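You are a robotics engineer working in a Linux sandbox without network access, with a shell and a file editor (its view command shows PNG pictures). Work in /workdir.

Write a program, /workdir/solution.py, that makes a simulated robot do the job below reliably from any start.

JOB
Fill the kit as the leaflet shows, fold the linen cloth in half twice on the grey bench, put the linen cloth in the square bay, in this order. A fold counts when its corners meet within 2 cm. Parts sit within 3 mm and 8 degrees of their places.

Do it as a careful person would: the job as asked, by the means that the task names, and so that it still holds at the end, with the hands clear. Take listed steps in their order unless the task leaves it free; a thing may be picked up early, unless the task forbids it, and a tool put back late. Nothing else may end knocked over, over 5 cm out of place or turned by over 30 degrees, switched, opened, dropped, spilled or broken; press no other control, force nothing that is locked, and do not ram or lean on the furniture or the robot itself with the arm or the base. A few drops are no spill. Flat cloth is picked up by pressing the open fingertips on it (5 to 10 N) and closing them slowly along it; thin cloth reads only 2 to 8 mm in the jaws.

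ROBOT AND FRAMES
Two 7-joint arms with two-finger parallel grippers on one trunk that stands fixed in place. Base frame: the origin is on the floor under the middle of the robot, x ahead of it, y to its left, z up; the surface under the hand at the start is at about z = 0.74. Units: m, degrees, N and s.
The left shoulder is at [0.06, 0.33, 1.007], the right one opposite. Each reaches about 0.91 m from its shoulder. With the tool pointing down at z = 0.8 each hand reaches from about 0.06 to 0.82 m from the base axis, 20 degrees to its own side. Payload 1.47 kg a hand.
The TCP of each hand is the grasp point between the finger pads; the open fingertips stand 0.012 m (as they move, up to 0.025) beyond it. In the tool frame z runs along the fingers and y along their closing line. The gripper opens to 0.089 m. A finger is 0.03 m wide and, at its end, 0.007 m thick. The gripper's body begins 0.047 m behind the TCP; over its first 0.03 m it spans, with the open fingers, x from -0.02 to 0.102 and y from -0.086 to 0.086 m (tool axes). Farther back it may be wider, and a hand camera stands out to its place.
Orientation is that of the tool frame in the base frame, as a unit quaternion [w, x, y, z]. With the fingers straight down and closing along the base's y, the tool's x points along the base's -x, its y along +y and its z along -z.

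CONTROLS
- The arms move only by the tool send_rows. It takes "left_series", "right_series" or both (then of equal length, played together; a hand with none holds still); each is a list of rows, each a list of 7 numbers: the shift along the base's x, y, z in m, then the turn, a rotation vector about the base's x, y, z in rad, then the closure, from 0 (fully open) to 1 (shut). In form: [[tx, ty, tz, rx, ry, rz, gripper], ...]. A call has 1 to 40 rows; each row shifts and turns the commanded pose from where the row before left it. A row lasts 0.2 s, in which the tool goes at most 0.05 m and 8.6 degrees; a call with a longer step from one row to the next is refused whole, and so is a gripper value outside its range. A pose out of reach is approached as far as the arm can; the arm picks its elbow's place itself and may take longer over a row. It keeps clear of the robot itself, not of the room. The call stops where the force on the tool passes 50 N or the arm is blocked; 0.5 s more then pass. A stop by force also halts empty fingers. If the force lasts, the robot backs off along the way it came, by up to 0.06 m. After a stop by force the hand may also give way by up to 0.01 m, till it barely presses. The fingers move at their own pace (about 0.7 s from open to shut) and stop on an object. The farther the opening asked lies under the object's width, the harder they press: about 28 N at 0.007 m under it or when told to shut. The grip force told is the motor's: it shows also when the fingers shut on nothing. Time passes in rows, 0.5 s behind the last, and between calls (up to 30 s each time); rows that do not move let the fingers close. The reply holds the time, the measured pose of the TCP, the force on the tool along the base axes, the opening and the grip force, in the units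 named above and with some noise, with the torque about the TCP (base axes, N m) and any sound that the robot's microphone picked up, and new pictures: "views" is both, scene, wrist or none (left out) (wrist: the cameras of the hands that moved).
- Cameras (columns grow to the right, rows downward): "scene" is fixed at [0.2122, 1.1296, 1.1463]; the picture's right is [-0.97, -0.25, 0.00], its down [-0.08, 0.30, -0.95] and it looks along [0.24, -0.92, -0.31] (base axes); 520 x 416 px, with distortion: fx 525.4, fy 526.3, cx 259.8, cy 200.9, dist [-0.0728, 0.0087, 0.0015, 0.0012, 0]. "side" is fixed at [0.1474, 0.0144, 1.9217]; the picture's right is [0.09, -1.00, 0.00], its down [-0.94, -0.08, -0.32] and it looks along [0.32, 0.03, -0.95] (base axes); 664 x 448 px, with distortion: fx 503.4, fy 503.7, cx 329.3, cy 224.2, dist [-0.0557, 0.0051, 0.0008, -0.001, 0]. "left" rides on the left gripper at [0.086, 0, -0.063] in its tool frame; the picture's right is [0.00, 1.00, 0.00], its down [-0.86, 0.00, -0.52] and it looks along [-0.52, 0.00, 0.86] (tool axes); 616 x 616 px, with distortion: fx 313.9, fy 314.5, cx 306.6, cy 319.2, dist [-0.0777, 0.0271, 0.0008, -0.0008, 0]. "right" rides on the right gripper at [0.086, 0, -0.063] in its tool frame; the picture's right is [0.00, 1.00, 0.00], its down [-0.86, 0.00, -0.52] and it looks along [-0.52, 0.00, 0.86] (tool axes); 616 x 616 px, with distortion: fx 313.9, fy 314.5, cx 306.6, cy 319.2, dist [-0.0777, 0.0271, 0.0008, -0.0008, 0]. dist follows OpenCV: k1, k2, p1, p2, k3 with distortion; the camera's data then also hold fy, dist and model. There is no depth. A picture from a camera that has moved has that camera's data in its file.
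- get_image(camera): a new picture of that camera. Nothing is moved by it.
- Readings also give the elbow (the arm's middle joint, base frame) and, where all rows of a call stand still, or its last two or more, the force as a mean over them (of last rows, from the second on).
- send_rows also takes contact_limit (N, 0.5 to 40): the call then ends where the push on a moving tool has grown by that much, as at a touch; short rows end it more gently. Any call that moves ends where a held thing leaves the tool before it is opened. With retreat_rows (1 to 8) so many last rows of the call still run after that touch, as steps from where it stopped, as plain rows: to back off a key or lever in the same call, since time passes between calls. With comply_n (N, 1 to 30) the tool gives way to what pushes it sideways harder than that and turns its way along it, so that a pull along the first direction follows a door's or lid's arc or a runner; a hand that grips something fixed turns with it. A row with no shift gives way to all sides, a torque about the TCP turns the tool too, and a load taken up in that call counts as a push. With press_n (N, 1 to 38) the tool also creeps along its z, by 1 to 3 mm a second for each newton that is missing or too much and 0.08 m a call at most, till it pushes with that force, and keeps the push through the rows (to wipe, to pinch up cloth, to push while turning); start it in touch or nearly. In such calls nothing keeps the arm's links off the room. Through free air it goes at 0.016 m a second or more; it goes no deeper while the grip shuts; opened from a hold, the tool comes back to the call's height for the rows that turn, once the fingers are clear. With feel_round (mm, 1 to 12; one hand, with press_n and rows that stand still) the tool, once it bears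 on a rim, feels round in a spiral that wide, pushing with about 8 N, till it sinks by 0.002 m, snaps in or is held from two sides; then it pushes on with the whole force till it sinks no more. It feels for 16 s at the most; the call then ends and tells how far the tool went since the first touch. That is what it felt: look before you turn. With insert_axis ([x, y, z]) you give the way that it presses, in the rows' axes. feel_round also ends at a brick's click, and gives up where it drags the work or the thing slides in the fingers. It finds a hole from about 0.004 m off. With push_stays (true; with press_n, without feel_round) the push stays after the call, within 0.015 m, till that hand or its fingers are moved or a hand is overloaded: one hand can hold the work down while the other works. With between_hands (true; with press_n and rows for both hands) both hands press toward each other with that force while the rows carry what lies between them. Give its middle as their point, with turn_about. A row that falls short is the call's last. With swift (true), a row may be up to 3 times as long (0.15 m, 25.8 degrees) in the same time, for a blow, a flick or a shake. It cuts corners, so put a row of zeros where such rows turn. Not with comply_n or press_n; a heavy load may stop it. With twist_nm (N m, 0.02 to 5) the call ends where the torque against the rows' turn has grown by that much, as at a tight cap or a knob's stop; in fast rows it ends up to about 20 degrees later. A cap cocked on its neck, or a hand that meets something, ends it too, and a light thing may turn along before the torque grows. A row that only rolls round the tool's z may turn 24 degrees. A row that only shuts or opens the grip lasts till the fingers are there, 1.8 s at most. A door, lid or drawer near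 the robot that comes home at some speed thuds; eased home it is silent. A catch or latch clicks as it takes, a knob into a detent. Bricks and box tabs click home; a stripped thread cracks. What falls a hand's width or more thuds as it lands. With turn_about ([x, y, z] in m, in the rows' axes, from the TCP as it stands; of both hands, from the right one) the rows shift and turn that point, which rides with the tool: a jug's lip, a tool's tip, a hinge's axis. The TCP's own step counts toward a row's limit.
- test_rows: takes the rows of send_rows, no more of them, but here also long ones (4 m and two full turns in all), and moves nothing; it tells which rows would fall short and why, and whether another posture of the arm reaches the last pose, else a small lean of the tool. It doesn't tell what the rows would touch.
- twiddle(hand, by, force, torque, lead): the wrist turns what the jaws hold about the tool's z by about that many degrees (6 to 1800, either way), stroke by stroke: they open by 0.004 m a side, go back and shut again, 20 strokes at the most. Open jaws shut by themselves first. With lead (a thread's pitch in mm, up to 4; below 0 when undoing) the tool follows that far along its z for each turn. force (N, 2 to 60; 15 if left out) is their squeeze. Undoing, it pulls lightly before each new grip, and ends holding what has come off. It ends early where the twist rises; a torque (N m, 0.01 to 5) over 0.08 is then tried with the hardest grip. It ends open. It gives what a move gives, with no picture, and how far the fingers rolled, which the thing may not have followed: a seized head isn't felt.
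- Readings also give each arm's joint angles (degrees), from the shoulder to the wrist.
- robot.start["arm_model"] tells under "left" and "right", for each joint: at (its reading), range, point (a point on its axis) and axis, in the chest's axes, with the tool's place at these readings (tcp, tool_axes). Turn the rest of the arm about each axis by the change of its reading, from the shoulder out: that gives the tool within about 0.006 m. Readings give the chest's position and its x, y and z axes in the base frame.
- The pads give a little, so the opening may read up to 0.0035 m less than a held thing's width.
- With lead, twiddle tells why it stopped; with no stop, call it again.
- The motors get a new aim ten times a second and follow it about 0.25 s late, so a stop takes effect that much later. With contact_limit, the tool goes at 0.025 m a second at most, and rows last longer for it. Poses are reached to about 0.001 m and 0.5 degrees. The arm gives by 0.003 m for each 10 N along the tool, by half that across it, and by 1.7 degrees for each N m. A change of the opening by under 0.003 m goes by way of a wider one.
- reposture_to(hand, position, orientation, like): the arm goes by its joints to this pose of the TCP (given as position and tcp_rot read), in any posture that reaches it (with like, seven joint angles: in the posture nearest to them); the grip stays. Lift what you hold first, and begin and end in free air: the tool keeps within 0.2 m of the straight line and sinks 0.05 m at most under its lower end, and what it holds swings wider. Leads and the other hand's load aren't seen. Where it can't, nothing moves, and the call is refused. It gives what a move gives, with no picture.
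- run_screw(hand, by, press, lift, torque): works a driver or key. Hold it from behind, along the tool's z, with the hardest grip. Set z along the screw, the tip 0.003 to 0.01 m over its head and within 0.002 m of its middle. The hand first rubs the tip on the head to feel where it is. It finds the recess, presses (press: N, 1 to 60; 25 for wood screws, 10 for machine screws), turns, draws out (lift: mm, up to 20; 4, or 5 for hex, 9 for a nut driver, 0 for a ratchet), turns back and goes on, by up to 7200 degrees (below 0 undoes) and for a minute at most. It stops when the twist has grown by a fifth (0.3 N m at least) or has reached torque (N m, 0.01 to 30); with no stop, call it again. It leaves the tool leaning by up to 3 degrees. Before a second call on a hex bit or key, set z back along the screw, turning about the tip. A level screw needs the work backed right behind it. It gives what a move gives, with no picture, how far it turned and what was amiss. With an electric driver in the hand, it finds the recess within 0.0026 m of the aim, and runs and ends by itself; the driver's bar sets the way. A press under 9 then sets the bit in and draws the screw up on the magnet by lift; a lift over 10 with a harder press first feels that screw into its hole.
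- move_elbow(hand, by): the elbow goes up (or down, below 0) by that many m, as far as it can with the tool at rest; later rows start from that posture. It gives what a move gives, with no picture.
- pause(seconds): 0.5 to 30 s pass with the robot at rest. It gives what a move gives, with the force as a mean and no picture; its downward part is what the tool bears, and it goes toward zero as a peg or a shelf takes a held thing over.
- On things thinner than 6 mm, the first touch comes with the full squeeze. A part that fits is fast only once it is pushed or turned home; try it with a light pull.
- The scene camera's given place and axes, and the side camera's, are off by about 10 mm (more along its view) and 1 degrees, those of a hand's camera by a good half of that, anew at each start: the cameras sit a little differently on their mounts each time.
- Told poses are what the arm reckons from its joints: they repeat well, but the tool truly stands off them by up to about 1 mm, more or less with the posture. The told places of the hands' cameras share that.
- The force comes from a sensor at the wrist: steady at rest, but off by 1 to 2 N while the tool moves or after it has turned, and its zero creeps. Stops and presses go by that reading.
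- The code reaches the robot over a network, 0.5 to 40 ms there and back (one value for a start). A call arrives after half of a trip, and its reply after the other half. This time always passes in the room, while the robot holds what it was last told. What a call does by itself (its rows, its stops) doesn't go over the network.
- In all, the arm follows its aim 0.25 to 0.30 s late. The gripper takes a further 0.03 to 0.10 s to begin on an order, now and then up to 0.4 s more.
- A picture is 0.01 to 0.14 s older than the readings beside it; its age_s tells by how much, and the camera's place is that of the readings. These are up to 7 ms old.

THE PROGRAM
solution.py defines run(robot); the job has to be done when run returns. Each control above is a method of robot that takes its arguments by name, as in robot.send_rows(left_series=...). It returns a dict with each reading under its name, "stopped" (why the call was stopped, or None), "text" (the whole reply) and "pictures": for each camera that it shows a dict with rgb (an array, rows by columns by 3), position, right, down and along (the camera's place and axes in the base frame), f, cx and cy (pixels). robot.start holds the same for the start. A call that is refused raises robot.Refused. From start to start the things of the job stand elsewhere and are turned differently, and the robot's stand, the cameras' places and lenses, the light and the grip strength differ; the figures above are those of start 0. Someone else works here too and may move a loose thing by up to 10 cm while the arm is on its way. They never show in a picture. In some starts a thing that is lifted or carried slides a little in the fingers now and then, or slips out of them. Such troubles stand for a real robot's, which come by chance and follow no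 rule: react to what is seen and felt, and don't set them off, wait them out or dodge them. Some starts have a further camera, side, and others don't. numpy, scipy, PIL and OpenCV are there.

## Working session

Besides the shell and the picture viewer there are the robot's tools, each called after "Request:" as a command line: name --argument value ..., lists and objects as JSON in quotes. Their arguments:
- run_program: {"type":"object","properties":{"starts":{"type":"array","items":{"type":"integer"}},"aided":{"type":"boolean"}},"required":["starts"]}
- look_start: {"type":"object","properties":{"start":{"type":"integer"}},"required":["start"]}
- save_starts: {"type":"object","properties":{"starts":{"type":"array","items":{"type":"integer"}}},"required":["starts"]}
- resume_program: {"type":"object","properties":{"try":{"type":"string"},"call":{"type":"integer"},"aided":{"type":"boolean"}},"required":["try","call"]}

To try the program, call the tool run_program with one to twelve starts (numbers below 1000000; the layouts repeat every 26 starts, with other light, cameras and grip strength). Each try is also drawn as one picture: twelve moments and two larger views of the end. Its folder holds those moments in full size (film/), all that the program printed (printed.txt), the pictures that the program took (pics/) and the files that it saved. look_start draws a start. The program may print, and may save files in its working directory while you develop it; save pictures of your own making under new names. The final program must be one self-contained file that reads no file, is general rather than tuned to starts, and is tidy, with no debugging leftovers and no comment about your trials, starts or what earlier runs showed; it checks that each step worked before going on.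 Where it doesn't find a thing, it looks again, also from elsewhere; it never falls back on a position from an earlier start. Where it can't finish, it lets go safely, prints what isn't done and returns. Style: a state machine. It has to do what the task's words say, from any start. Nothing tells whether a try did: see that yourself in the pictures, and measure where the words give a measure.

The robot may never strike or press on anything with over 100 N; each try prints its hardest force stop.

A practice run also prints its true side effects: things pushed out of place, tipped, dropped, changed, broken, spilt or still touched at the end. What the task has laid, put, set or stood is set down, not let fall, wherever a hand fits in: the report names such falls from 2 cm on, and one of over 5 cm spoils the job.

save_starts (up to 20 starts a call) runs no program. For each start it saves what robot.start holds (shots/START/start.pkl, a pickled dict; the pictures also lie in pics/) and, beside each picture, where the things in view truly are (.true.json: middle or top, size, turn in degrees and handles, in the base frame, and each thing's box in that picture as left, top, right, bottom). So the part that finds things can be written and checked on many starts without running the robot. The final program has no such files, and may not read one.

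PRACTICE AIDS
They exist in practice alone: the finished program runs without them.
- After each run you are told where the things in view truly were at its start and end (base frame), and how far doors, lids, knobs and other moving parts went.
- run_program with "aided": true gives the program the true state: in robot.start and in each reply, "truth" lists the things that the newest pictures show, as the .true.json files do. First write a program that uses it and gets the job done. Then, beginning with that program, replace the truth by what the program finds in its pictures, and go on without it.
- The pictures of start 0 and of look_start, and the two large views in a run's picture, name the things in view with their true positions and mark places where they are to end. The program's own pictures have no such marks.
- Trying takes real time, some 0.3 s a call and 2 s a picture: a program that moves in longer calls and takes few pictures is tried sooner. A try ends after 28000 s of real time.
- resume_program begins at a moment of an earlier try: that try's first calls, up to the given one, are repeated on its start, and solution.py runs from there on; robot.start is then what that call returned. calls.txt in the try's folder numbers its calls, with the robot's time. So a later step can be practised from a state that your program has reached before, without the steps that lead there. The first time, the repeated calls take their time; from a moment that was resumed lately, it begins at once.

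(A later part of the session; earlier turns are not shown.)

```bash
cd /workdir && cat src/h_cloth.py src/i_folder.py
```

```text
# --------------------------------------------------------------------------
# Seeing the cloth
# --------------------------------------------------------------------------

CLOTH_SIDE = 0.27
CELL = 0.001
MAP_ORIGIN = np.array([BENCH_FRONT + 0.002, BENCH_END + 0.01])
TAN_HUE = (0.19, -0.335)
BLUE_HUE = (-0.34, 0.30)


@dataclass
class Corner:
    """A corner of the cloth's outline, with the directions of its two edges."""
    tip: np.ndarray
    edges: np.ndarray  # the bluer one first
    blue: np.ndarray  # for each edge, how much of it is lined by a stripe
    score: float

    @property
    def inward(self):
        return unit(self.edges.sum(0))

    @property
    def striped(self):
        return self.blue[0] > 0.6 and self.blue[1] < 0.5


@dataclass
class Box:
    """The smallest rectangle around the cloth's outline."""
    middle: np.ndarray
    back: np.ndarray  # toward the edge that trailed when the cloth was laid
    depth: float
    width: float

    @property
    def across(self):
        return np.cross(self.back, UP)

    def at(self, back, across):
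        """The point at these shares of the way from the middle to the sides."""
        return self.middle + back * self.depth / 2 * self.back + across * self.width / 2 * self.across


def disc(radius):
    return cv2.getStructuringElement(cv2.MORPH_ELLIPSE, (2 * radius + 1,) * 2)


def bench_hue(hues):
    """The least tan of the frequent hues."""
    if len(hues) < 100:
        raise Trouble("the bench does not show")
    tries = hues[::len(hues) // 50]
    counts = np.sum(norm(hues - tries[:, None]) < 0.08, 1)
    frequent = tries[counts > 0.3 * counts.max()]
    best = frequent[np.argmin(frequent @ TAN_HUE)]
    return np.median(hues[norm(hues - best) < 0.15], 0)


class ClothMap:
    """The bench right of the kit from above: where it shows, where there is cloth, and where its stripes."""

    def __init__(self, kit, shown, cloth, blue):
        self.kit, self.shown, self.cloth, self.blue = kit, shown, cloth, blue
        mask = cv2.morphologyEx(np.uint8(cloth > 0.5), cv2.MORPH_OPEN, disc(1))
        contours = cv2.findContours(mask, cv2.RETR_EXTERNAL, cv2.CHAIN_APPROX_NONE)[0]
        contour = max(contours, key=cv2.contourArea, default=np.zeros((1, 1, 2), np.int32))
        self.mask = cv2.drawContours(np.zeros_like(mask), [contour], 0, 1, -1)
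        self.area = self.mask.sum() * CELL ** 2
        if self.area < 0.004:
            raise Trouble("the cloth does not show")
        self.outline = self.to_base(contour[:, 0])
        self.middle = self.to_base(np.argwhere(self.mask).mean(0)[::-1])

    @classmethod
    def of_view(cls, view, kit):
        ground = kit.to_base(level_grid(np.arange(MAP_ORIGIN[0], 0.40, CELL), np.arange(MAP_ORIGIN[1], -0.10, CELL), 0.0))
        ground[..., 2] = kit.surface(ground) + 0.001
        shown = (view.sample(view.clear, ground) > 0.99) & (kit.surface(ground, 0.003) <= BOARD_Z)
        hue = view.sample(view.tones, ground)[..., 1:]
        hue = hue - bench_hue(hue[shown & (ground[..., 2] < BOARD_Z)][::20])
        redder_than_tan = hue @ unit((-TAN_HUE[1], TAN_HUE[0]))
        tan = ramp(hue @ unit(TAN_HUE) / norm(TAN_HUE), 0.25, 0.75)
        tan *= ramp(redder_than_tan, np.where(kit.surface(ground, 0.012) > BENCH_Z, 0.16, 0.5), 0.08)
        blue = ramp(hue @ unit(BLUE_HUE) / norm(BLUE_HUE), 0.2, 0.6)
        return cls(kit, shown, cv2.morphologyEx(np.maximum(tan, blue), cv2.MORPH_CLOSE, disc(2)) * shown, blue * shown)

    @classmethod
    def agreed(cls, maps):
        """What several maps have in common."""
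        looks = np.sum([each.shown for each in maps], 0)
        cloth = np.min([np.where(each.shown, each.cloth, looks > 0) for each in maps], 0)
        return cls(maps[0].kit, looks > 0, cloth, np.sum([each.blue for each in maps], 0) / np.maximum(looks, 1))

    def to_base(self, pixels):
        places = MAP_ORIGIN + CELL * np.asarray(pixels, float)[..., ::-1]
        return self.kit.to_base(np.concatenate([places, np.full_like(places[..., :1], BENCH_Z)], -1))

    def at(self, image, points):
        return sample(np.float32(image), ((self.kit.from_base(points)[..., :2] - MAP_ORIGIN) / CELL)[..., ::-1])

    def box(self, toward):
        (x, y), size, angle = cv2.minAreaRect(np.float32(self.outline[:, :2]))
        quarters = round(wrap(bearing(toward) - angle) / 90.0)
        return Box(vec(x, y, BENCH_Z), heading(angle + 90.0 * quarters), size[quarters % 2], size[1 - quarters % 2])

    def gap(self, point):
        return norm(self.outline - point).min()

    @cached_property
    def corners(self):
        """The corners of the outline that are about right-angled, the most clear-cut first."""
        path = ndimage.gaussian_filter1d(self.outline, 1.0, 0, mode="wrap")
        lengths = np.cumsum(norm(path - np.roll(path, 1, 0)))
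        reach, found = np.arange(0.004, 0.0221, 0.001), []
        for here in np.arange(0.0, lengths[-1], 0.0015):
            arms = np.stack([np.interp(here + np.outer((-1, 1), reach), lengths, axis, period=lengths[-1])
                             for axis in path.T], -1)
            middles, edges = arms.mean(1), unit(np.einsum("ijk,j->ik", arms, reach - reach.mean()))
            angle = angle_between(*edges)
            if not 45.0 < angle < 120.0:
                continue
            along = np.linalg.solve(np.column_stack([edges[0, :2], -edges[1, :2]]), (middles[1] - middles[0])[:2])
            tip = middles[0] + along[0] * edges[0]
            inward = unit(edges.sum(0))
            if self.at(self.mask, tip + 0.012 * inward) < 0.5 or self.at(self.shown, tip + 0.01 * circle(8)).min() < 0.5:
                continue
            crooked = np.sqrt(np.mean(norm(np.cross(arms - middles[:, None], edges[:, None])) ** 2))
            flaws = vec((angle - 85.0) / 30.0, crooked / 0.001, norm(self.outline - tip).min() / 0.004)
            sideways = unit(inward - (edges @ inward)[:, None] * edges)
            blue = self.at(self.blue, tip + edges[:, None] * (reach + 0.004)[:, None] + 0.0035 * sideways[:, None]).mean(1)
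            order = np.argsort(-blue)
            found.append(Corner(tip, edges[order], blue[order], float(np.exp(-0.5 * flaws @ flaws))))
        corners = []
        for corner in sorted(found, key=lambda corner: -corner.score):
            if all(norm(corner.tip - other.tip) > 0.015 for other in corners):
                corners.append(corner)
        return corners


class Cloth:
    """The cloth as several views show it."""

    def __init__(self, views, kit):
        self.views, self.maps = views, [ClothMap.of_view(view, kit) for view in views]
        self.map = ClothMap.agreed(self.maps)

    @cached_property
    def corners(self):
        """Corners that the views agree on, each at its height over the bench, the most clear-cut first."""
        heights, found = np.arange(0.0, 0.04, 0.001), []
        sightings = [(corner, view, corner.tip + np.outer(heights / (view.place[2] - BENCH_Z), view.place - corner.tip))
                     for view, each in zip(self.views, self.maps) for corner in each.corners]
        for corner, _, ray in sightings:
            support = np.array([other.score * np.exp(-0.5 * (norm(other_ray - ray) / 0.004) ** 2)
                                * (other.inward @ corner.inward > 0.7) for other, _, other_ray in sightings])
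            level = np.argmax(support.sum(0) - heights)
            weights = support[:, level] / support[:, level].sum()
            tip, blue = (weights @ np.array(values) for values in zip(*((s[2][level], s[0].blue) for s in sightings)))
            score = support[:, level].sum() / len(self.views) * np.exp(-heights[level] / 0.04)
            found.append((score + 0.1 * corner.score, Corner(tip, corner.edges, blue, score)))
        corners = []
        for _, corner in sorted(found, key=lambda entry: -entry[0]):
            if all(norm((corner.tip - other.tip)[:2]) > 0.02 for other in corners):
                corners.append(corner)
        return corners


# --------------------------------------------------------------------------
# Handling the cloth
# --------------------------------------------------------------------------

HOLD_OPENING = 0.001
HOVER = 0.08
FREE_Z = 0.9
TRUNK_FRONT = 0.2
ATTITUDES = np.array(list(itertools.product((0, 180), range(-60, 61, 15), (0, 15, 30, 42, -15))))


def nip_offset(frame):
    """From the TCP to the lowest edge of the shut fingertips."""
    return frame @ vec(-0.015 * np.clip(frame[2, 0] / 0.17, -1.0, 1.0), 0.0, TIP_BEYOND_TCP)


@dataclass
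class Pinch:
    """Where a hand takes the cloth, and the way in which the ridge between its pads should run."""
    hand: Hand
    point: np.ndarray
    ridge: float
    opening: float
    flap: float  # length of the cloth that it takes up ahead of the nip
    slack: float = 0.0  # by how much the ridge may run askew
    force: float = 7.0


@dataclass
class Course:
    """A way to draw hanging cloth out flat: the nips' path, with the fingers' tilt toward the trailing cloth."""
    path: np.ndarray
    tilts: np.ndarray
    back: np.ndarray
    ridge: float
    cost: float


@dataclass(eq=False)
class Stance:
    """An attitude of the tool (its flip, how far it stands askew, its lean), and its waypoints at a row of places."""
    attitude: np.ndarray
    ways: list
    cost: float

    def way(self, index, lift=0.0, **options):
        return Way(self.ways[index].position + lift * UP, self.ways[index].frame, **options)


@dataclass
class Plan:
    """For each pinch, the hand's stance at it and along the course."""
    cost: float
    pinches: list = None
    course: Course = None
    takes: list = None
    carries: list = None


def trailing_path(length, run):
    """Distances short of the end, heights and tilts, by which cloth that hangs this long is laid and dragged taut."""
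    shares = np.array([1.0, 0.75, 0.5, 0.25, 0.1])
    return [(run + 0.02, length + 0.04, 40.0), *zip(run * shares, length * shares ** 0.8, 40.0 * shares)]


def combing_path(length, run):
    """Likewise for cloth that is lowered in front of the bench and drawn in over its edge."""
    return [(run, length + 0.06, 25.0), (run, 0.05, 25.0), (0.05, 0.025, 5.0)]


class Folder:
    """The steps by which the hands open, fold and carry the cloth."""

    def __init__(self, rig, scene):
        self.rig, self.scene, self.kit = rig, scene, scene.kit
        self.obstacles, self.last_seen = scene.obstacles(), self.kit.at(0.05, -0.39, BENCH_Z)
        self.back = heading(0.0)

    def has_room(self, stance, opening):
        gaps = np.array([self.scene.gaps(way.position, way.frame, opening, self.obstacles) for way in stance.ways])
        return np.all(gaps > (0.015, -0.003))

    def are_apart(self, stances, opening):
        """Whether hands that stand so keep clear of each other."""
        return all(self.scene.gaps(one.position, one.frame, opening, gripper_points(other.position, other.frame, opening))[0] > 0.015
                   for one, other in itertools.permutations([stance.ways[0] for stance in stances], 2))

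    def course(self, middle, yaw, side, depth, pinch, start, cost):
        """The course that ends with the cloth at its place, and with a last stroke over the pinched flap."""
        back = side * heading(yaw)
        path = np.array([*start, (0.015, 0.01, 0.0), (0.0, 0.003, 0.0), (-pinch.opening, 0.0, 0.0)])
        points = middle + (pinch.flap - depth / 2) * back + path[:, :2] @ np.array([back, UP])
        return Course(self.kit.to_base(points), path[:, 2], side * heading(yaw + self.kit.yaw), yaw + self.kit.yaw - 90.0, cost)

    def courses(self, depth, width, pinch, best_side=0):
        """Ways to lay cloth of this size on the bench.

        Seen from the left hand toward the right one, it comes to lie on the left side (1) or on the right (-1)."""
        length = depth - pinch.flap
        for yaw, farther, side in itertools.product((0, 12, 24, 36), (0.0, 0.05, 0.1), (1, -1)):
            half = abs(turn(UP, yaw)) @ vec(depth, width, 0.0) / 2
            middle = vec(BENCH_FRONT + 0.022 + half[0] + farther, BOARD_Y[0] - 0.025 - half[1], BENCH_Z)
            starts = [(trailing_path(length, length + trail), 0.5 + (0.15 - trail) / 0.04) for trail in (0.15, 0.11, 0.07)]
            if side < 0:
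                to_edge = (2 * half[0] + farther + 0.052) / heading(yaw)[0] - pinch.flap
                starts = [(combing_path(length, to_edge), 0.0), *starts[1:]]
            for start, cost in starts:
                cost += yaw / 24.0 + farther / 0.1 + 4.0 * (side == -best_side)
                course = self.course(middle, yaw, side, depth, pinch, start, cost)
                if course.path[:, 0].min() - abs(course.back[1]) * width / 2 > TRUNK_FRONT:
                    yield course

    def stances(self, pinch, points, ridge, tilts):
        """The stances in which a hand reaches all the points, tilted as given, with its ridge running this way."""
        hand = pinch.hand
        for attitude in ATTITUDES[abs(ATTITUDES[:, 1]) <= pinch.slack]:
            flip, askew, lean = attitude
            frames = tilts @ tool_frame(ridge + flip + askew, lean)
            ways = [Way(point - nip_offset(frame), frame) for point, frame in zip(points, frames)]
            margin = min(hand.reach_margin(way.position, way.frame) for way in ways)
            if margin > 0.008 and all(hand.can_take(way.position, way.frame) for way in ways):
                yield Stance(attitude, ways, (askew / 40.0) ** 2 + (lean / 40.0) ** 2 + ramp(margin, 0.03, 0.0))

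    def takes(self, pinches):
        """The best ways for the hands to stand at their pinches at one time, a few for each way to face."""
        options = [[stance for stance in self.stances(pinch, (pinch.point, pinch.point + HOVER * UP), pinch.ridge, [np.eye(3)] * 2)
                    if self.has_room(stance, pinch.opening)] for pinch in pinches]
        chosen, counts = [], Counter()
        for stances in sorted(itertools.product(*options), key=lambda stances: sum(stance.cost for stance in stances)):
            flips = tuple(stance.attitude[0] for stance in stances)
            if counts[flips] < 15 and self.are_apart(stances, pinches[0].opening):
                counts[flips] += 1
                chosen.append(stances)
        return chosen

    def plan(self, pinches, span, courses):
        """The best way to lay the cloth by pinches that are held this far apart."""
        def strain(take, carry):
            flipped, askew, lean = carry.attitude - take.attitude
            return np.inf if flipped else take.cost + carry.cost + (askew / 25.0) ** 2 + (lean / 20.0) ** 2

        @lru_cache(maxsize=None)
        def best_carry(hand, take, carries):
            for carry in sorted(carries, key=lambda carry: strain(take, carry)):
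                rolls = [hand.roll(stance.ways[0].position, stance.ways[0].frame) for stance in (take, carry)]
                if strain(take, carry) < best.cost and abs(rolls[1] - rolls[0]) < 170.0 and has_room(carry):
                    return strain(take, carry), carry
            return np.inf, None

        opening, choices, best = pinches[0].opening, self.takes(pinches), Plan(np.inf)
        has_room = lru_cache(maxsize=None)(lambda stance: self.has_room(stance, opening))
        for course in sorted(courses, key=lambda course: course.cost):
            if not choices or course.cost + sum(take.cost for take in choices[0]) > best.cost:
                break
            tilts = np.array([turn(np.cross(course.back, UP), tilt) for tilt in course.tilts])
            options = [tuple(self.stances(pinch, course.path + (index - 0.5) * span * heading(course.ridge), course.ridge, tilts))
                       for index, pinch in enumerate(pinches)]
            for takes in choices:
                costs, carries = zip(*(best_carry(pinch.hand, *pair) for pinch, *pair in zip(pinches, takes, options)))
                if course.cost + sum(costs) < best.cost and self.are_apart(carries, opening):
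                    best = Plan(course.cost + sum(costs), pinches, course, takes, carries)
        return best

    def approach(self, pinch, stance):
        """Bring the open fingers over a pinch."""
        hand = pinch.hand
        hand.move(Way(vec(hand.position[:2], max(hand.position[2], FREE_Z)), closure=closure_for(pinch.opening)))
        hand.move(hand.within_reach(stance.way(0, FREE_Z - stance.ways[0].position[2]), 0.008), stance.way(0, HOVER))

    def take(self, pinch, stance):
        """Press the open fingertips on the cloth and close them slowly along it."""
        down = stance.way(0, 0.005, step=0.015)
        down.position += (TIP_BEYOND_TCP - tip_beyond(pinch.opening)) * down.frame[:, 2]
        pinch.hand.move(down)
        pinch.hand.move(Way(rows=4), Way(closure=closure_for(HOLD_OPENING), rows=int(pinch.opening / 0.0035)), Way(rows=3),
                        press_n=pinch.force, insert_axis=[0.0, 0.0, -1.0])

    def lay(self, plan):
        """Pinch the cloth, lift it, draw it out along the course, and stroke the pinched ridges down."""
        if plan.course is None:
            raise Trouble("the hands cannot get at the cloth")
        hands = [pinch.hand for pinch in plan.pinches]
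        for step, index in itertools.product((self.approach, self.take), reversed(range(len(hands)))):
            step(plan.pinches[index], plan.takes[index])
        self.rig.together({hand: [take.way(0, HOVER, step=0.015), carry.way(0, step=0.02), Way(rows=5)]
                           for hand, take, carry in zip(hands, plan.takes, plan.carries)})
        self.rig.together({hand: [replace(way, step=0.015) for way in carry.ways[1:-1]]
                           for hand, carry in zip(hands, plan.carries)})
        self.back, self.last_seen = plan.course.back, plan.course.path[-2] + 0.08 * plan.course.back
        self.rig.together({hand: [Way(closure=closure_for(plan.pinches[0].opening), rows=3), Way(rows=2),
                                  carry.way(-1, step=0.008), Way(rows=2), carry.way(-1, HOVER, step=0.02)]
                           for hand, carry in zip(hands, plan.carries)})
        if len(hands) == 2:
            self.withdraw_left()

    def withdraw_left(self):
        hand = self.rig.left
        hand.move(Way(hand.position + 0.04 * UP + 0.04 * heading(bearing(hand.shoulder - hand.position))))
        hand.travel(Way(vec(0.36, 0.2, LOOK_Z), tool_frame(-200.0)))

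    def look(self, distance=0.32):
        hand, views = self.rig.right, []
        yaws = (-110.0, -180.0, -250.0)
        hand.move(Way(vec(hand.position[:2], max(hand.position[2], FREE_Z)), closure=0.0))
        for yaw in yaws if hand.roll(hand.position, hand.frame) > 0 else yaws[::-1]:
            way = hand.within_reach(viewpoint(self.last_seen, distance, yaw, 15.0, 12.0))
            hand.move(way) if views else hand.travel(way)
            views.append(hand.look())
        cloth = Cloth(views, self.kit)
        self.last_seen = cloth.map.middle
        return cloth

    def plan_opening(self, first, second, edges):
        """The plan that lays the cloth out by two corners, whose given edges join them."""
        pinches = []
        for hand, corner, edge, sign in zip((self.rig.left, self.rig.right), (first, second), edges, (1, -1)):
            along, across = corner.edges[edge], corner.edges[1 - edge]
            point = corner.tip + 0.017 * along + 0.014 * across
            pinches.append(Pinch(hand, vec(point[:2], self.kit.surface(point)), bearing(sign * along), 0.035, 0.03, 45.0))
        return self.plan(pinches, 0.23, self.courses(CLOTH_SIDE, CLOTH_SIDE, pinches[0]))

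    def plan_first_fold(self, cloth):
        """The plan that lifts the open cloth by its middle line and lays it with the half that trailed on top."""
        box, points = cloth.map.box(self.back), []
        for end in (-1.0, 1.0):
            local = (cloth.map.outline - box.at(0.0, end)) @ np.array([box.back, end * box.across]).T
            back = np.percentile(local[(local[:, 0] > 0.05) & (abs(local[:, 1] + 0.03) < 0.015), 0], 50) - CLOTH_SIDE / 2
            across = np.median(local[(abs(local[:, 0] - back) < 0.02) & (local[:, 1] > -0.05), 1]) - 0.012
            points.append(box.at(0.0, end) + back * box.back + across * end * box.across)
        left, right = sorted(points, key=lambda point: norm(point - self.rig.left.shoulder))
        pinches = [Pinch(hand, point, bearing(right - left), 0.04, 0.02) for hand, point in ((self.rig.left, left), (self.rig.right, right))]
        side = int(np.sign(np.cross(right - left, box.back)[2]))
        return self.plan(pinches, norm(right - left), self.courses(CLOTH_SIDE / 2, CLOTH_SIDE, pinches[0], side))

    def plan_second_fold(self, cloth, opening=0.04, force=18.0):
        box = cloth.map.box(self.back)
        pinch = Pinch(self.rig.right, box.middle, bearing(box.back), opening, opening / 2, force=force)
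        courses = list(self.courses(CLOTH_SIDE / 2, CLOTH_SIDE / 2 + 0.1, pinch))
        return min((self.plan([replace(pinch, ridge=pinch.ridge + flip)], 0.0, courses) for flip in (0.0, 180.0)),
                   key=lambda plan: plan.cost)
```

```bash
cd /workdir && cat src/c_camera.py src/d_kit.py src/z_job.py
```

```text
# --------------------------------------------------------------------------
# Cameras
# --------------------------------------------------------------------------

CAMERA_PLACE = np.array([0.086, 0.0, -0.063])
CAMERA_SLANT = 31.0


def viewpoint(target, distance, yaw, slant=0.0, raised=0.0):
    """Waypoint from which the hand camera sees target slant degrees off the vertical, and raised over its axis."""
    frame = tool_frame(yaw, CAMERA_SLANT - slant - raised)
    sight = turn(UP, yaw) @ turn([0, 1, 0], -slant) @ -UP
    return Way(target - distance * sight - frame @ CAMERA_PLACE, frame)


class View:
    """A picture from a hand camera, placed with that hand's calibration."""

    def __init__(self, picture, hand):
        self.rgb = np.ascontiguousarray(picture["rgb"][:, :, :3])
        self.hand = hand
        self.tool_position, self.tool_frame = hand.measured()
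        self.opening = hand.opening
        self.told_place = vec(picture["position"])
        axes = np.array([picture["right"], picture["down"], picture["along"]], float).T
        self.told_axes = Rotation.from_matrix(axes).as_matrix()
        self.focal = vec(picture["f"], picture.get("fy", picture["f"]))
        self.centre = vec(picture["cx"], picture["cy"])
        self.distortion = vec(picture.get("dist", np.zeros(5)))
        self.calibrate(hand.mount_error)

    def calibrate(self, error):
        self.place = self.told_place + self.told_axes @ error[:3]
        self.axes = self.told_axes @ from_rotvec(error[3:6])

    def project(self, points):
        local = (np.asarray(points) - self.place) @ self.axes
        depth = np.maximum(local[..., 2], 1e-3)
        x, y = np.clip(local[..., 0] / depth, -3, 3), np.clip(local[..., 1] / depth, -3, 3)
        k1, k2, p1, p2, k3 = self.distortion
        square = np.minimum(x * x + y * y, 2.5)
        radial = 1 + square * (k1 + square * (k2 + square * k3))
        bent = np.stack([x * radial + 2 * p1 * x * y + p2 * (square + 2 * x * x),
                         y * radial + p1 * (square + 2 * y * y) + 2 * p2 * x * y], -1)
        return bent * self.focal + self.centre

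    def rays(self, pixels):
        pixels = np.asarray(pixels, float)
        matrix = np.array([[self.focal[0], 0, self.centre[0]], [0, self.focal[1], self.centre[1]], [0, 0, 1]])
        flat = cv2.undistortPoints(pixels.reshape(-1, 1, 2), matrix, self.distortion).reshape(-1, 2)
        local = np.column_stack([flat, np.ones(len(flat))])
        return unit(local @ self.axes.T).reshape(*pixels.shape[:-1], 3)

    def on_level(self, pixels, z):
        rays = self.rays(pixels)
        return self.place + rays * ((z - self.place[2]) / np.minimum(rays[..., 2], -1e-3))[..., None]

    @cached_property
    def clear(self):
        """1 where the picture shows the room, 0 on its border and on the hand's own gripper."""
        mask = np.zeros(self.rgb.shape[:2], np.float32)
        mask[4:-4, 4:-4] = 1.0
        for box in gripper_boxes(self.opening)[:-2]:
            corners = np.array(list(itertools.product(*(box + [[-0.001], [0.001]]).T)))
            corners[:, 2] = np.maximum(corners[:, 2], -0.07)
            pixels = self.project(self.tool_position + corners @ self.tool_frame.T)
            cv2.fillConvexPoly(mask, cv2.convexHull(pixels.astype(np.int32)), 0.0)
        return mask

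    @cached_property
    def smooth(self):
        return blur(self.rgb.astype(np.float32), 0.7)

    @cached_property
    def tones(self):
        """The picture in tones(), less the colour cast and its general brightness."""
        picture = tones(self.smooth)
        level = np.percentile(picture[::4, ::4, 0][self.clear[::4, ::4] > 0], 65)
        return picture - np.float32([level, *self.hand.colour_cast])

    def sample(self, image, points):
        return sample(image, self.project(points))


def tones(rgb):
    """Brightness and two colour axes, in which a colour cast is a mere offset."""
    red, green, blue = np.moveaxis(np.log(np.asarray(rgb, np.float32) + 12.0), -1, 0)
    return np.stack([(red + green + blue) / 3.0, 2.0 * (red - green), 2.0 * (blue - green)], -1)


def ramp(values, zero_at, one_at):
    return np.clip((values - zero_at) / (one_at - zero_at), 0.0, 1.0)


def blur(image, sigma):
    return cv2.GaussianBlur(image, (0, 0), sigma)


def sample(image, pixels):
    """Bilinear values at (column, row) places; zero outside the image."""
    flat = np.asarray(pixels, np.float32).reshape(-1, 2)
    padded = np.zeros((-(-len(flat) // 1024), 1024, 2), np.float32)
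    padded.reshape(-1, 2)[:len(flat)] = flat
    values = cv2.remap(image, padded, None, cv2.INTER_LINEAR)
    return values.reshape(-1, *image.shape[2:])[:len(flat)].reshape(np.shape(pixels)[:-1] + image.shape[2:])


# --------------------------------------------------------------------------
# The kit, its parts and the bench around it
# --------------------------------------------------------------------------
# Places are in the kit's frame: origin under its middle, x away from the robot.

BENCH_Z = 0.740
BOARD_Z = 0.752
FLOOR_Z = 0.757
SEAT_Z = 0.760
RAIL_Z = 0.760
RIM_Z = 0.772
BENCH_FRONT = -0.167
BENCH_END = -0.652
LEAFLET_X = (0.186, 0.339)
LEAFLET_Y = (-0.112, 0.308)
LEAFLET_TOP = 1.017
BOARD_X = (-0.147, 0.383)
BOARD_Y = (-0.197, 0.393)
KIT_X, KIT_Y = (-0.118, 0.118), (-0.178, 0.178)
BAY_X, BAY_Y = (-0.087, 0.087), (-0.170, 0.004)
BAY_MIDDLE = (0.0, -0.083)
RAIL_X = (-0.065, 0.065)
WOOD = (215, 185, 135)
WOOD_HUE = (0.24, -0.48)
OWN, PALE, EITHER = range(3)


@dataclass(frozen=True)
class Shape:
    """A turned part, in mm from its foot."""
    bands: tuple  # lower height and radius, upper height and radius, finish
    discs: tuple  # height, radius and finish of circles that show from above
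    spot: float  # height of the middle of its coloured bulk
    holds: tuple  # where to grip: height on the part, and how far behind the fingertips; the best first
    pocket_mm: float

    @property
    def height(self):
        return self.bands[-1][2] / 1000.0

    @property
    def radius(self):
        return max(band[3] for band in self.bands) / 1000.0


JAR = Shape(((0, 16, 19, 16, PALE), (19, 17, 29, 17, OWN)), ((29, 17, OWN),), 25, ((24, 7), (26, 5)), 17.5)
MOULD = Shape(((0, 22, 22, 22, OWN),), ((22, 22, OWN), (22, 15, OWN)), 18, ((20, 3.5),), 22.5)
BEAKER = Shape(((0, 16.5, 40, 17.3, OWN),), ((40, 17.3, OWN), (40, 14.3, OWN)), 26, ((30, 11), (32, 7), (26, 5)), 17.5)
TINT = Shape(((0, 11.3, 40, 11.3, EITHER), (45, 8, 55, 8, PALE), (55, 5, 70, 2.8, OWN)), (), 32, ((31, 11), (34, 6)), 12)
GLOSS = Shape(((0, 12, 43, 12, OWN), (43, 8.8, 78, 8.8, PALE)), ((78, 8.8, PALE),), 24, ((34, 11), (37, 6)), 12.5)
RESIN = Shape(((0, 13.8, 52, 13.8, OWN), (57, 10, 70, 10, OWN), (70, 6.5, 94, 2, OWN)), (), 36, ((41, 11), (45, 6)), 14.5)


@dataclass(frozen=True)
class Part:
    name: str
    shape: Shape
    hue: object  # two colour axes as in tones(), or "black" or "white"
    row: int
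    column: int
    mark: tuple  # colour of its pocket's floor

    @property
    def pocket(self):
        return 0.081 - 0.054 * self.row, 0.1445 - 0.054 * self.column

    @property
    def pocket_radius(self):
        return self.shape.pocket_mm / 1000.0

    @property
    def sunk(self):
        """The part as much as shows of it in its pocket."""
        lowest = (1000.0 * (RIM_Z - SEAT_Z), *self.shape.bands[0][1:])
        return replace(self, shape=replace(self.shape, bands=(lowest, *self.shape.bands[1:])))


LEAFLET = (
    Part("yellow tint bottle", TINT, (0.44, -2.6), 0, 2, (170, 130, 30)),
    Part("small resin bottle", RESIN, "black", 0, 1, (45, 38, 38)),
    Part("red tint bottle", TINT, (2.35, -0.26), 0, 0, (145, 35, 32)),
    Part("blue gel jar", JAR, (-0.62, 0.40), 1, 2, (85, 125, 165)),
    Part("gloss bottle", GLOSS, (-0.8, -0.28), 1, 1, (45, 105, 95)),
    Part("purple gel jar", JAR, (0.60, 0.92), 1, 0, (120, 75, 145)),
    Part("green gel jar", JAR, (-0.39, -0.95), 2, 2, (100, 130, 65)),
    Part("beige gel jar", JAR, (0.24, -0.48), 2, 1, (160, 130, 90)),
    Part("pink gel jar", JAR, (0.77, 0.21), 2, 0, (180, 95, 110)),
    Part("ring mould", MOULD, "white", 3, 2, (160, 150, 140)),
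    Part("mixing beaker", BEAKER, (1.45, -1.85), 3, 0, (160, 85, 35)),
)


@dataclass
class Kit:
    """Where the kit stands."""
    middle: np.ndarray
    yaw: float

    def to_base(self, points):
        return np.asarray(points, float) @ turn(UP, self.yaw).T + vec(self.middle, 0.0)

    def from_base(self, points):
        return (np.asarray(points, float) - vec(self.middle, 0.0)) @ turn(UP, self.yaw)

    def at(self, x, y, z):
        return self.to_base(vec(x, y, z))

    def may_hold_parts(self, points, on_kit):
        """Whether the points lie over the bench, and off the leaflet's stand and, if asked, the kit."""
        x, y, _ = np.moveaxis(self.from_base(points), -1, 0)
        under_leaflet = (x > LEAFLET_X[0]) & (y > LEAFLET_Y[0]) & (y < LEAFLET_Y[1])
        return (x > BENCH_FRONT - 0.007) & ~under_leaflet & (on_kit | (self.surface(points) <= BOARD_Z))

    def surface(self, points, margin=0.0):
        """Height of what is under the points, with each step moved outward by margin."""
        x, y, _ = np.moveaxis(self.from_base(points), -1, 0)

        def within(xs, ys, grown):
            return (x > xs[0] - grown) & (x < xs[1] + grown) & (y > ys[0] - grown) & (y < ys[1] + grown)

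        return np.select([within(BAY_X, BAY_Y, -margin), within(KIT_X, KIT_Y, margin),
                          within(RAIL_X, KIT_Y, margin + 0.008), within(BOARD_X, BOARD_Y, margin)],
                         [FLOOR_Z, RIM_Z, RAIL_Z, BOARD_Z], BENCH_Z)


def level_grid(xs, ys, z):
    """Points of a level, laid out like an image with x along its rows' index."""
    x, y = np.meshgrid(xs, ys, indexing="ij")
    return np.stack([x, y, np.full_like(x, z)], -1)


def circle(count):
    angles = np.arange(count) * 2 * np.pi / count
    return np.column_stack([np.cos(angles), np.sin(angles), np.zeros(count)])


def match_pockets(view, parts, around, radius):
    """Best match of the pockets' pattern near a place: its score, the kit and the level it seems to be at."""
    cell, middle = 0.002, vec(0.0, 0.09, 0.0)
    model = level_grid(np.arange(-52, 53) * cell, np.arange(-39, 40) * cell, 0.0)
    steps = np.arange(-radius - 0.11, radius + 0.11, cell)
    picture, best = tones(view.rgb), (-1.0, None, None)
    for level in RIM_Z + np.arange(-0.015, 0.016, 0.006):
        ground = level_grid(around[0] + steps, around[1] + steps, level)
        flat = view.sample(picture, ground)
        for yaw in range(-12, 13, 4):
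            points = model @ turn(UP, yaw) + middle
            pattern = np.full(model.shape, WOOD, np.float32)
            for part in parts:
                pattern[norm(points[..., :2] - part.pocket) < part.pocket_radius] = part.mark
            scores = cv2.matchTemplate(flat, tones(pattern), cv2.TM_CCOEFF_NORMED)
            _, score, _, (column, row) = cv2.minMaxLoc(scores)
            if score > best[0]:
                best = score, Kit((ground[row + 52, column + 39] - turn(UP, yaw) @ middle)[:2], yaw), level
    return best


def rim_pixels(view, parts, kit, level, reach):
    """Where the pockets' rims show: the pixels, and for each its pocket as x, y and radius."""
    outward, offsets = circle(32), np.arange(-reach, reach + 1e-6, 0.0002)
    pixels, pockets = [], []
    for part in parts:
        centre = vec(part.pocket, level)
        spokes = kit.to_base(centre + outward[:, None] * (part.pocket_radius + offsets)[:, None])
        profiles = view.sample(view.smooth, spokes)
        rise = np.gradient(profiles @ vec(0.5, 0.5, 0.0), axis=1)
        for spoke, slope, profile in zip(spokes, rise, profiles):
            peaks = [i for i in range(1, len(slope) - 1)
                     if slope[i - 1] <= slope[i] > slope[i + 1] and slope[i] > max(1.5, 0.4 * slope.max())]
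            if peaks and profile[-1, 0] > 50:
                near = np.clip(slope - 0.6 * slope[peaks[-1]], 0, None) * (abs(np.arange(len(slope)) - peaks[-1]) < 5)
                pixels.append(view.project(near @ spoke / near.sum()))
                pockets.append(vec(part.pocket, part.pocket_radius))
    return np.reshape(pixels, (-1, 2)), np.reshape(pockets, (-1, 3))


def rim_misses(view, kit, pixels, pockets):
    return norm(kit.from_base(view.on_level(pixels, RIM_Z))[:, :2] - pockets[:, :2]) - pockets[:, 2]


def colour_cast(views, kit):
    """What the light and the camera add to the two colour axes, as the kit's wood tells."""
    wood = kit.to_base(level_grid([-0.054, 0.0, 0.054], np.arange(0.02, 0.16, 0.01), RIM_Z)).reshape(-1, 3)
    return np.median(np.vstack([tones(view.sample(view.rgb, wood)) for view in views]), 0)[1:] - WOOD_HUE


def calibrate(views, around):
    """Fit the kit's place and the camera's mounting error to pictures of the empty pockets."""
    def apply(values):
        for view in views:
            view.calibrate(values[3:])
        return Kit(values[:2], np.degrees(values[2]))

    def misses(values):
        kit = apply(values)
        return 1000.0 * vec(*[rim_misses(view, kit, *rim) for view, rim in zip(views, rims)], values[3:] / 100.0)

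    rims = []
    for view in views:
        score, kit, level = match_pockets(view, LEAFLET, around, 0.03)
        if score < 0.55:
            raise Trouble("the kit's pockets do not show")
        rims.append(rim_pixels(view, LEAFLET, kit, level, 0.005))
    values = vec(kit.middle, np.radians(kit.yaw), np.zeros(6))
    for reach in (0.002, 0.002, None):
        values = least_squares(misses, values, loss="soft_l1", f_scale=0.2, x_scale=0.001).x
        kit = apply(values)
        if reach:
            rims = [rim_pixels(view, LEAFLET, kit, RIM_Z, reach) for view in views]
    if np.median(abs(misses(values))) > 0.5:
        raise Trouble("the pictures of the kit do not agree")
    return apply(values), values[3:]


def pocket_shift(view, parts, kit, hidden):
    """By how much empty pockets stand off their reckoned places; points behind hidden ones are left out."""
    pixels, pockets = rim_pixels(view, parts, kit, RIM_Z, 0.0025)
    mask = view.clear.copy()
    for points in hidden:
        cv2.fillConvexPoly(mask, cv2.convexHull(view.project(points).astype(np.int32)), 0.0)
    shown = sample(cv2.erode(mask, np.ones((9, 9))), pixels) > 0.99
    if shown.sum() < 14:
        return np.zeros(3)

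    def misses(shift):
        points = kit.from_base(view.on_level(pixels[shown], RIM_Z + shift[2]) - shift)
        return 1000.0 * vec(norm(points[:, :2] - pockets[shown, :2]) - pockets[shown, 2], shift * (0.2, 0.2, 0.5))

    return least_squares(misses, np.zeros(3), loss="cauchy", f_scale=0.3, x_scale=0.001).x


# --------------------------------------------------------------------------
# The job
# --------------------------------------------------------------------------

OVERLOOKS = ((0.42, 0.2, -200.0), (0.40, 0.05, -230.0), (0.45, 0.3, -160.0))
CALIBRATION_LOOKS = ((0.15, -110.0), (0.02, -190.0), (0.16, -200.0), (0.09, -290.0))
LOOK_Z = 1.06


class State(Enum):
    FIND_KIT = auto()
    NEXT_PART = auto()
    SEARCH_PARTS = auto()
    INSPECT_PART = auto()
    PICK_PART = auto()
    PUT_PART = auto()
    RECOVER_PART = auto()
    CHECK_KIT = auto()
    GIVE_UP = auto()
    END = auto()


AFTER_TROUBLE = {
    State.FIND_KIT: State.FIND_KIT,
    State.SEARCH_PARTS: State.RECOVER_PART,
    State.INSPECT_PART: State.RECOVER_PART,
    State.PICK_PART: State.RECOVER_PART,
    State.PUT_PART: State.RECOVER_PART,
    State.RECOVER_PART: State.RECOVER_PART,
    State.CHECK_KIT: State.RECOVER_PART,
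    State.GIVE_UP: State.END,
}
MOST_VISITS = 8


class Job:
    """The state machine: each state is the method of its name and returns the next state."""

    def __init__(self, robot):
        self.rig = Rig(robot)
        self.kit = self.filler = self.part = None
        self.visits, self.state = Counter(), State.FIND_KIT

    def run(self):
        while self.state is not State.END:
            self.visits[self.state, self.part] += 1
            try:
                if self.visit > MOST_VISITS and self.state is not State.NEXT_PART:
                    self.state = State.GIVE_UP
                self.state = getattr(self, self.state.name.lower())()
            except Trouble as trouble:
                print(f"{self.state.name}: {trouble}")
                self.state = AFTER_TROUBLE[self.state]

    @property
    def visit(self):
        return self.visits[self.state, self.part]

    def find_kit(self):
        hand = self.rig.left
        x, y, yaw = OVERLOOKS[(self.visit - 1) % len(OVERLOOKS)]
        self.rig.right.travel(Way(vec(0.42, -0.3, LOOK_Z), tool_frame(-180.0)))
        hand.travel(Way(vec(x, y, LOOK_Z), tool_frame(yaw, 10.0)))
        views = [hand.look()]
        score, kit, _ = match_pockets(views[0], LEAFLET, (x, y), 0.3)
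        if score < 0.55:
            raise Trouble("the kit does not show")
        for y, yaw in CALIBRATION_LOOKS:
            hand.move(viewpoint(kit.at(0.0, y, RIM_Z), 0.25, yaw, 25.0))
            views.append(hand.look())
        self.kit, hand.mount_error = calibrate(views, kit.at(0.0, 0.09, 0.0))
        hand.colour_cast = colour_cast(views, self.kit)
        self.rig.right.travel(Way(self.kit.at(-0.03, -0.42, LOOK_Z), tool_frame(-180.0)))
        self.filler = Filler(hand, Scene(self.rig, self.kit))
        return State.NEXT_PART

    def next_part(self):
        placements = self.filler.scene.placements
        self.part = next((part for part in LEAFLET if part not in self.filler.seated), None)
        if self.part is None:
            return State.CHECK_KIT
        placement = placements.get(self.part)
        if placement is None or (len(placements) < len(LEAFLET) and self.visits[State.SEARCH_PARTS, self.part] < 3):
            return State.SEARCH_PARTS
        plain = placement.tilt < 1.0 and placement.score > SURE_SCORE and not self.visits[State.PICK_PART, self.part]
        return State.PICK_PART if plain else State.INSPECT_PART

    def search_parts(self):
        self.filler.survey()
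        return State.NEXT_PART

    def inspect_part(self):
        self.filler.inspect(self.part)
        return State.NEXT_PART if self.part in self.filler.seated else State.PICK_PART

    def pick_part(self):
        self.filler.pick(self.part)
        return State.PUT_PART

    def put_part(self):
        self.filler.put()
        return State.NEXT_PART

    def recover_part(self):
        filler = self.filler
        filler.rise()
        if filler.grip and not filler.holds():
            filler.grip, filler.lost_at = None, filler.hand.position
        if not filler.grip:
            return State.NEXT_PART
        if self.visits[State.PUT_PART, self.part] % 2 == 0:
            filler.target = filler.parking(self.part)
        return State.PUT_PART

    def check_kit(self):
        return State.END if self.filler.check_kit() else State.NEXT_PART

    def give_up(self):
        print("Not done")
        return State.END


def run(robot):
    Job(robot).run()
```

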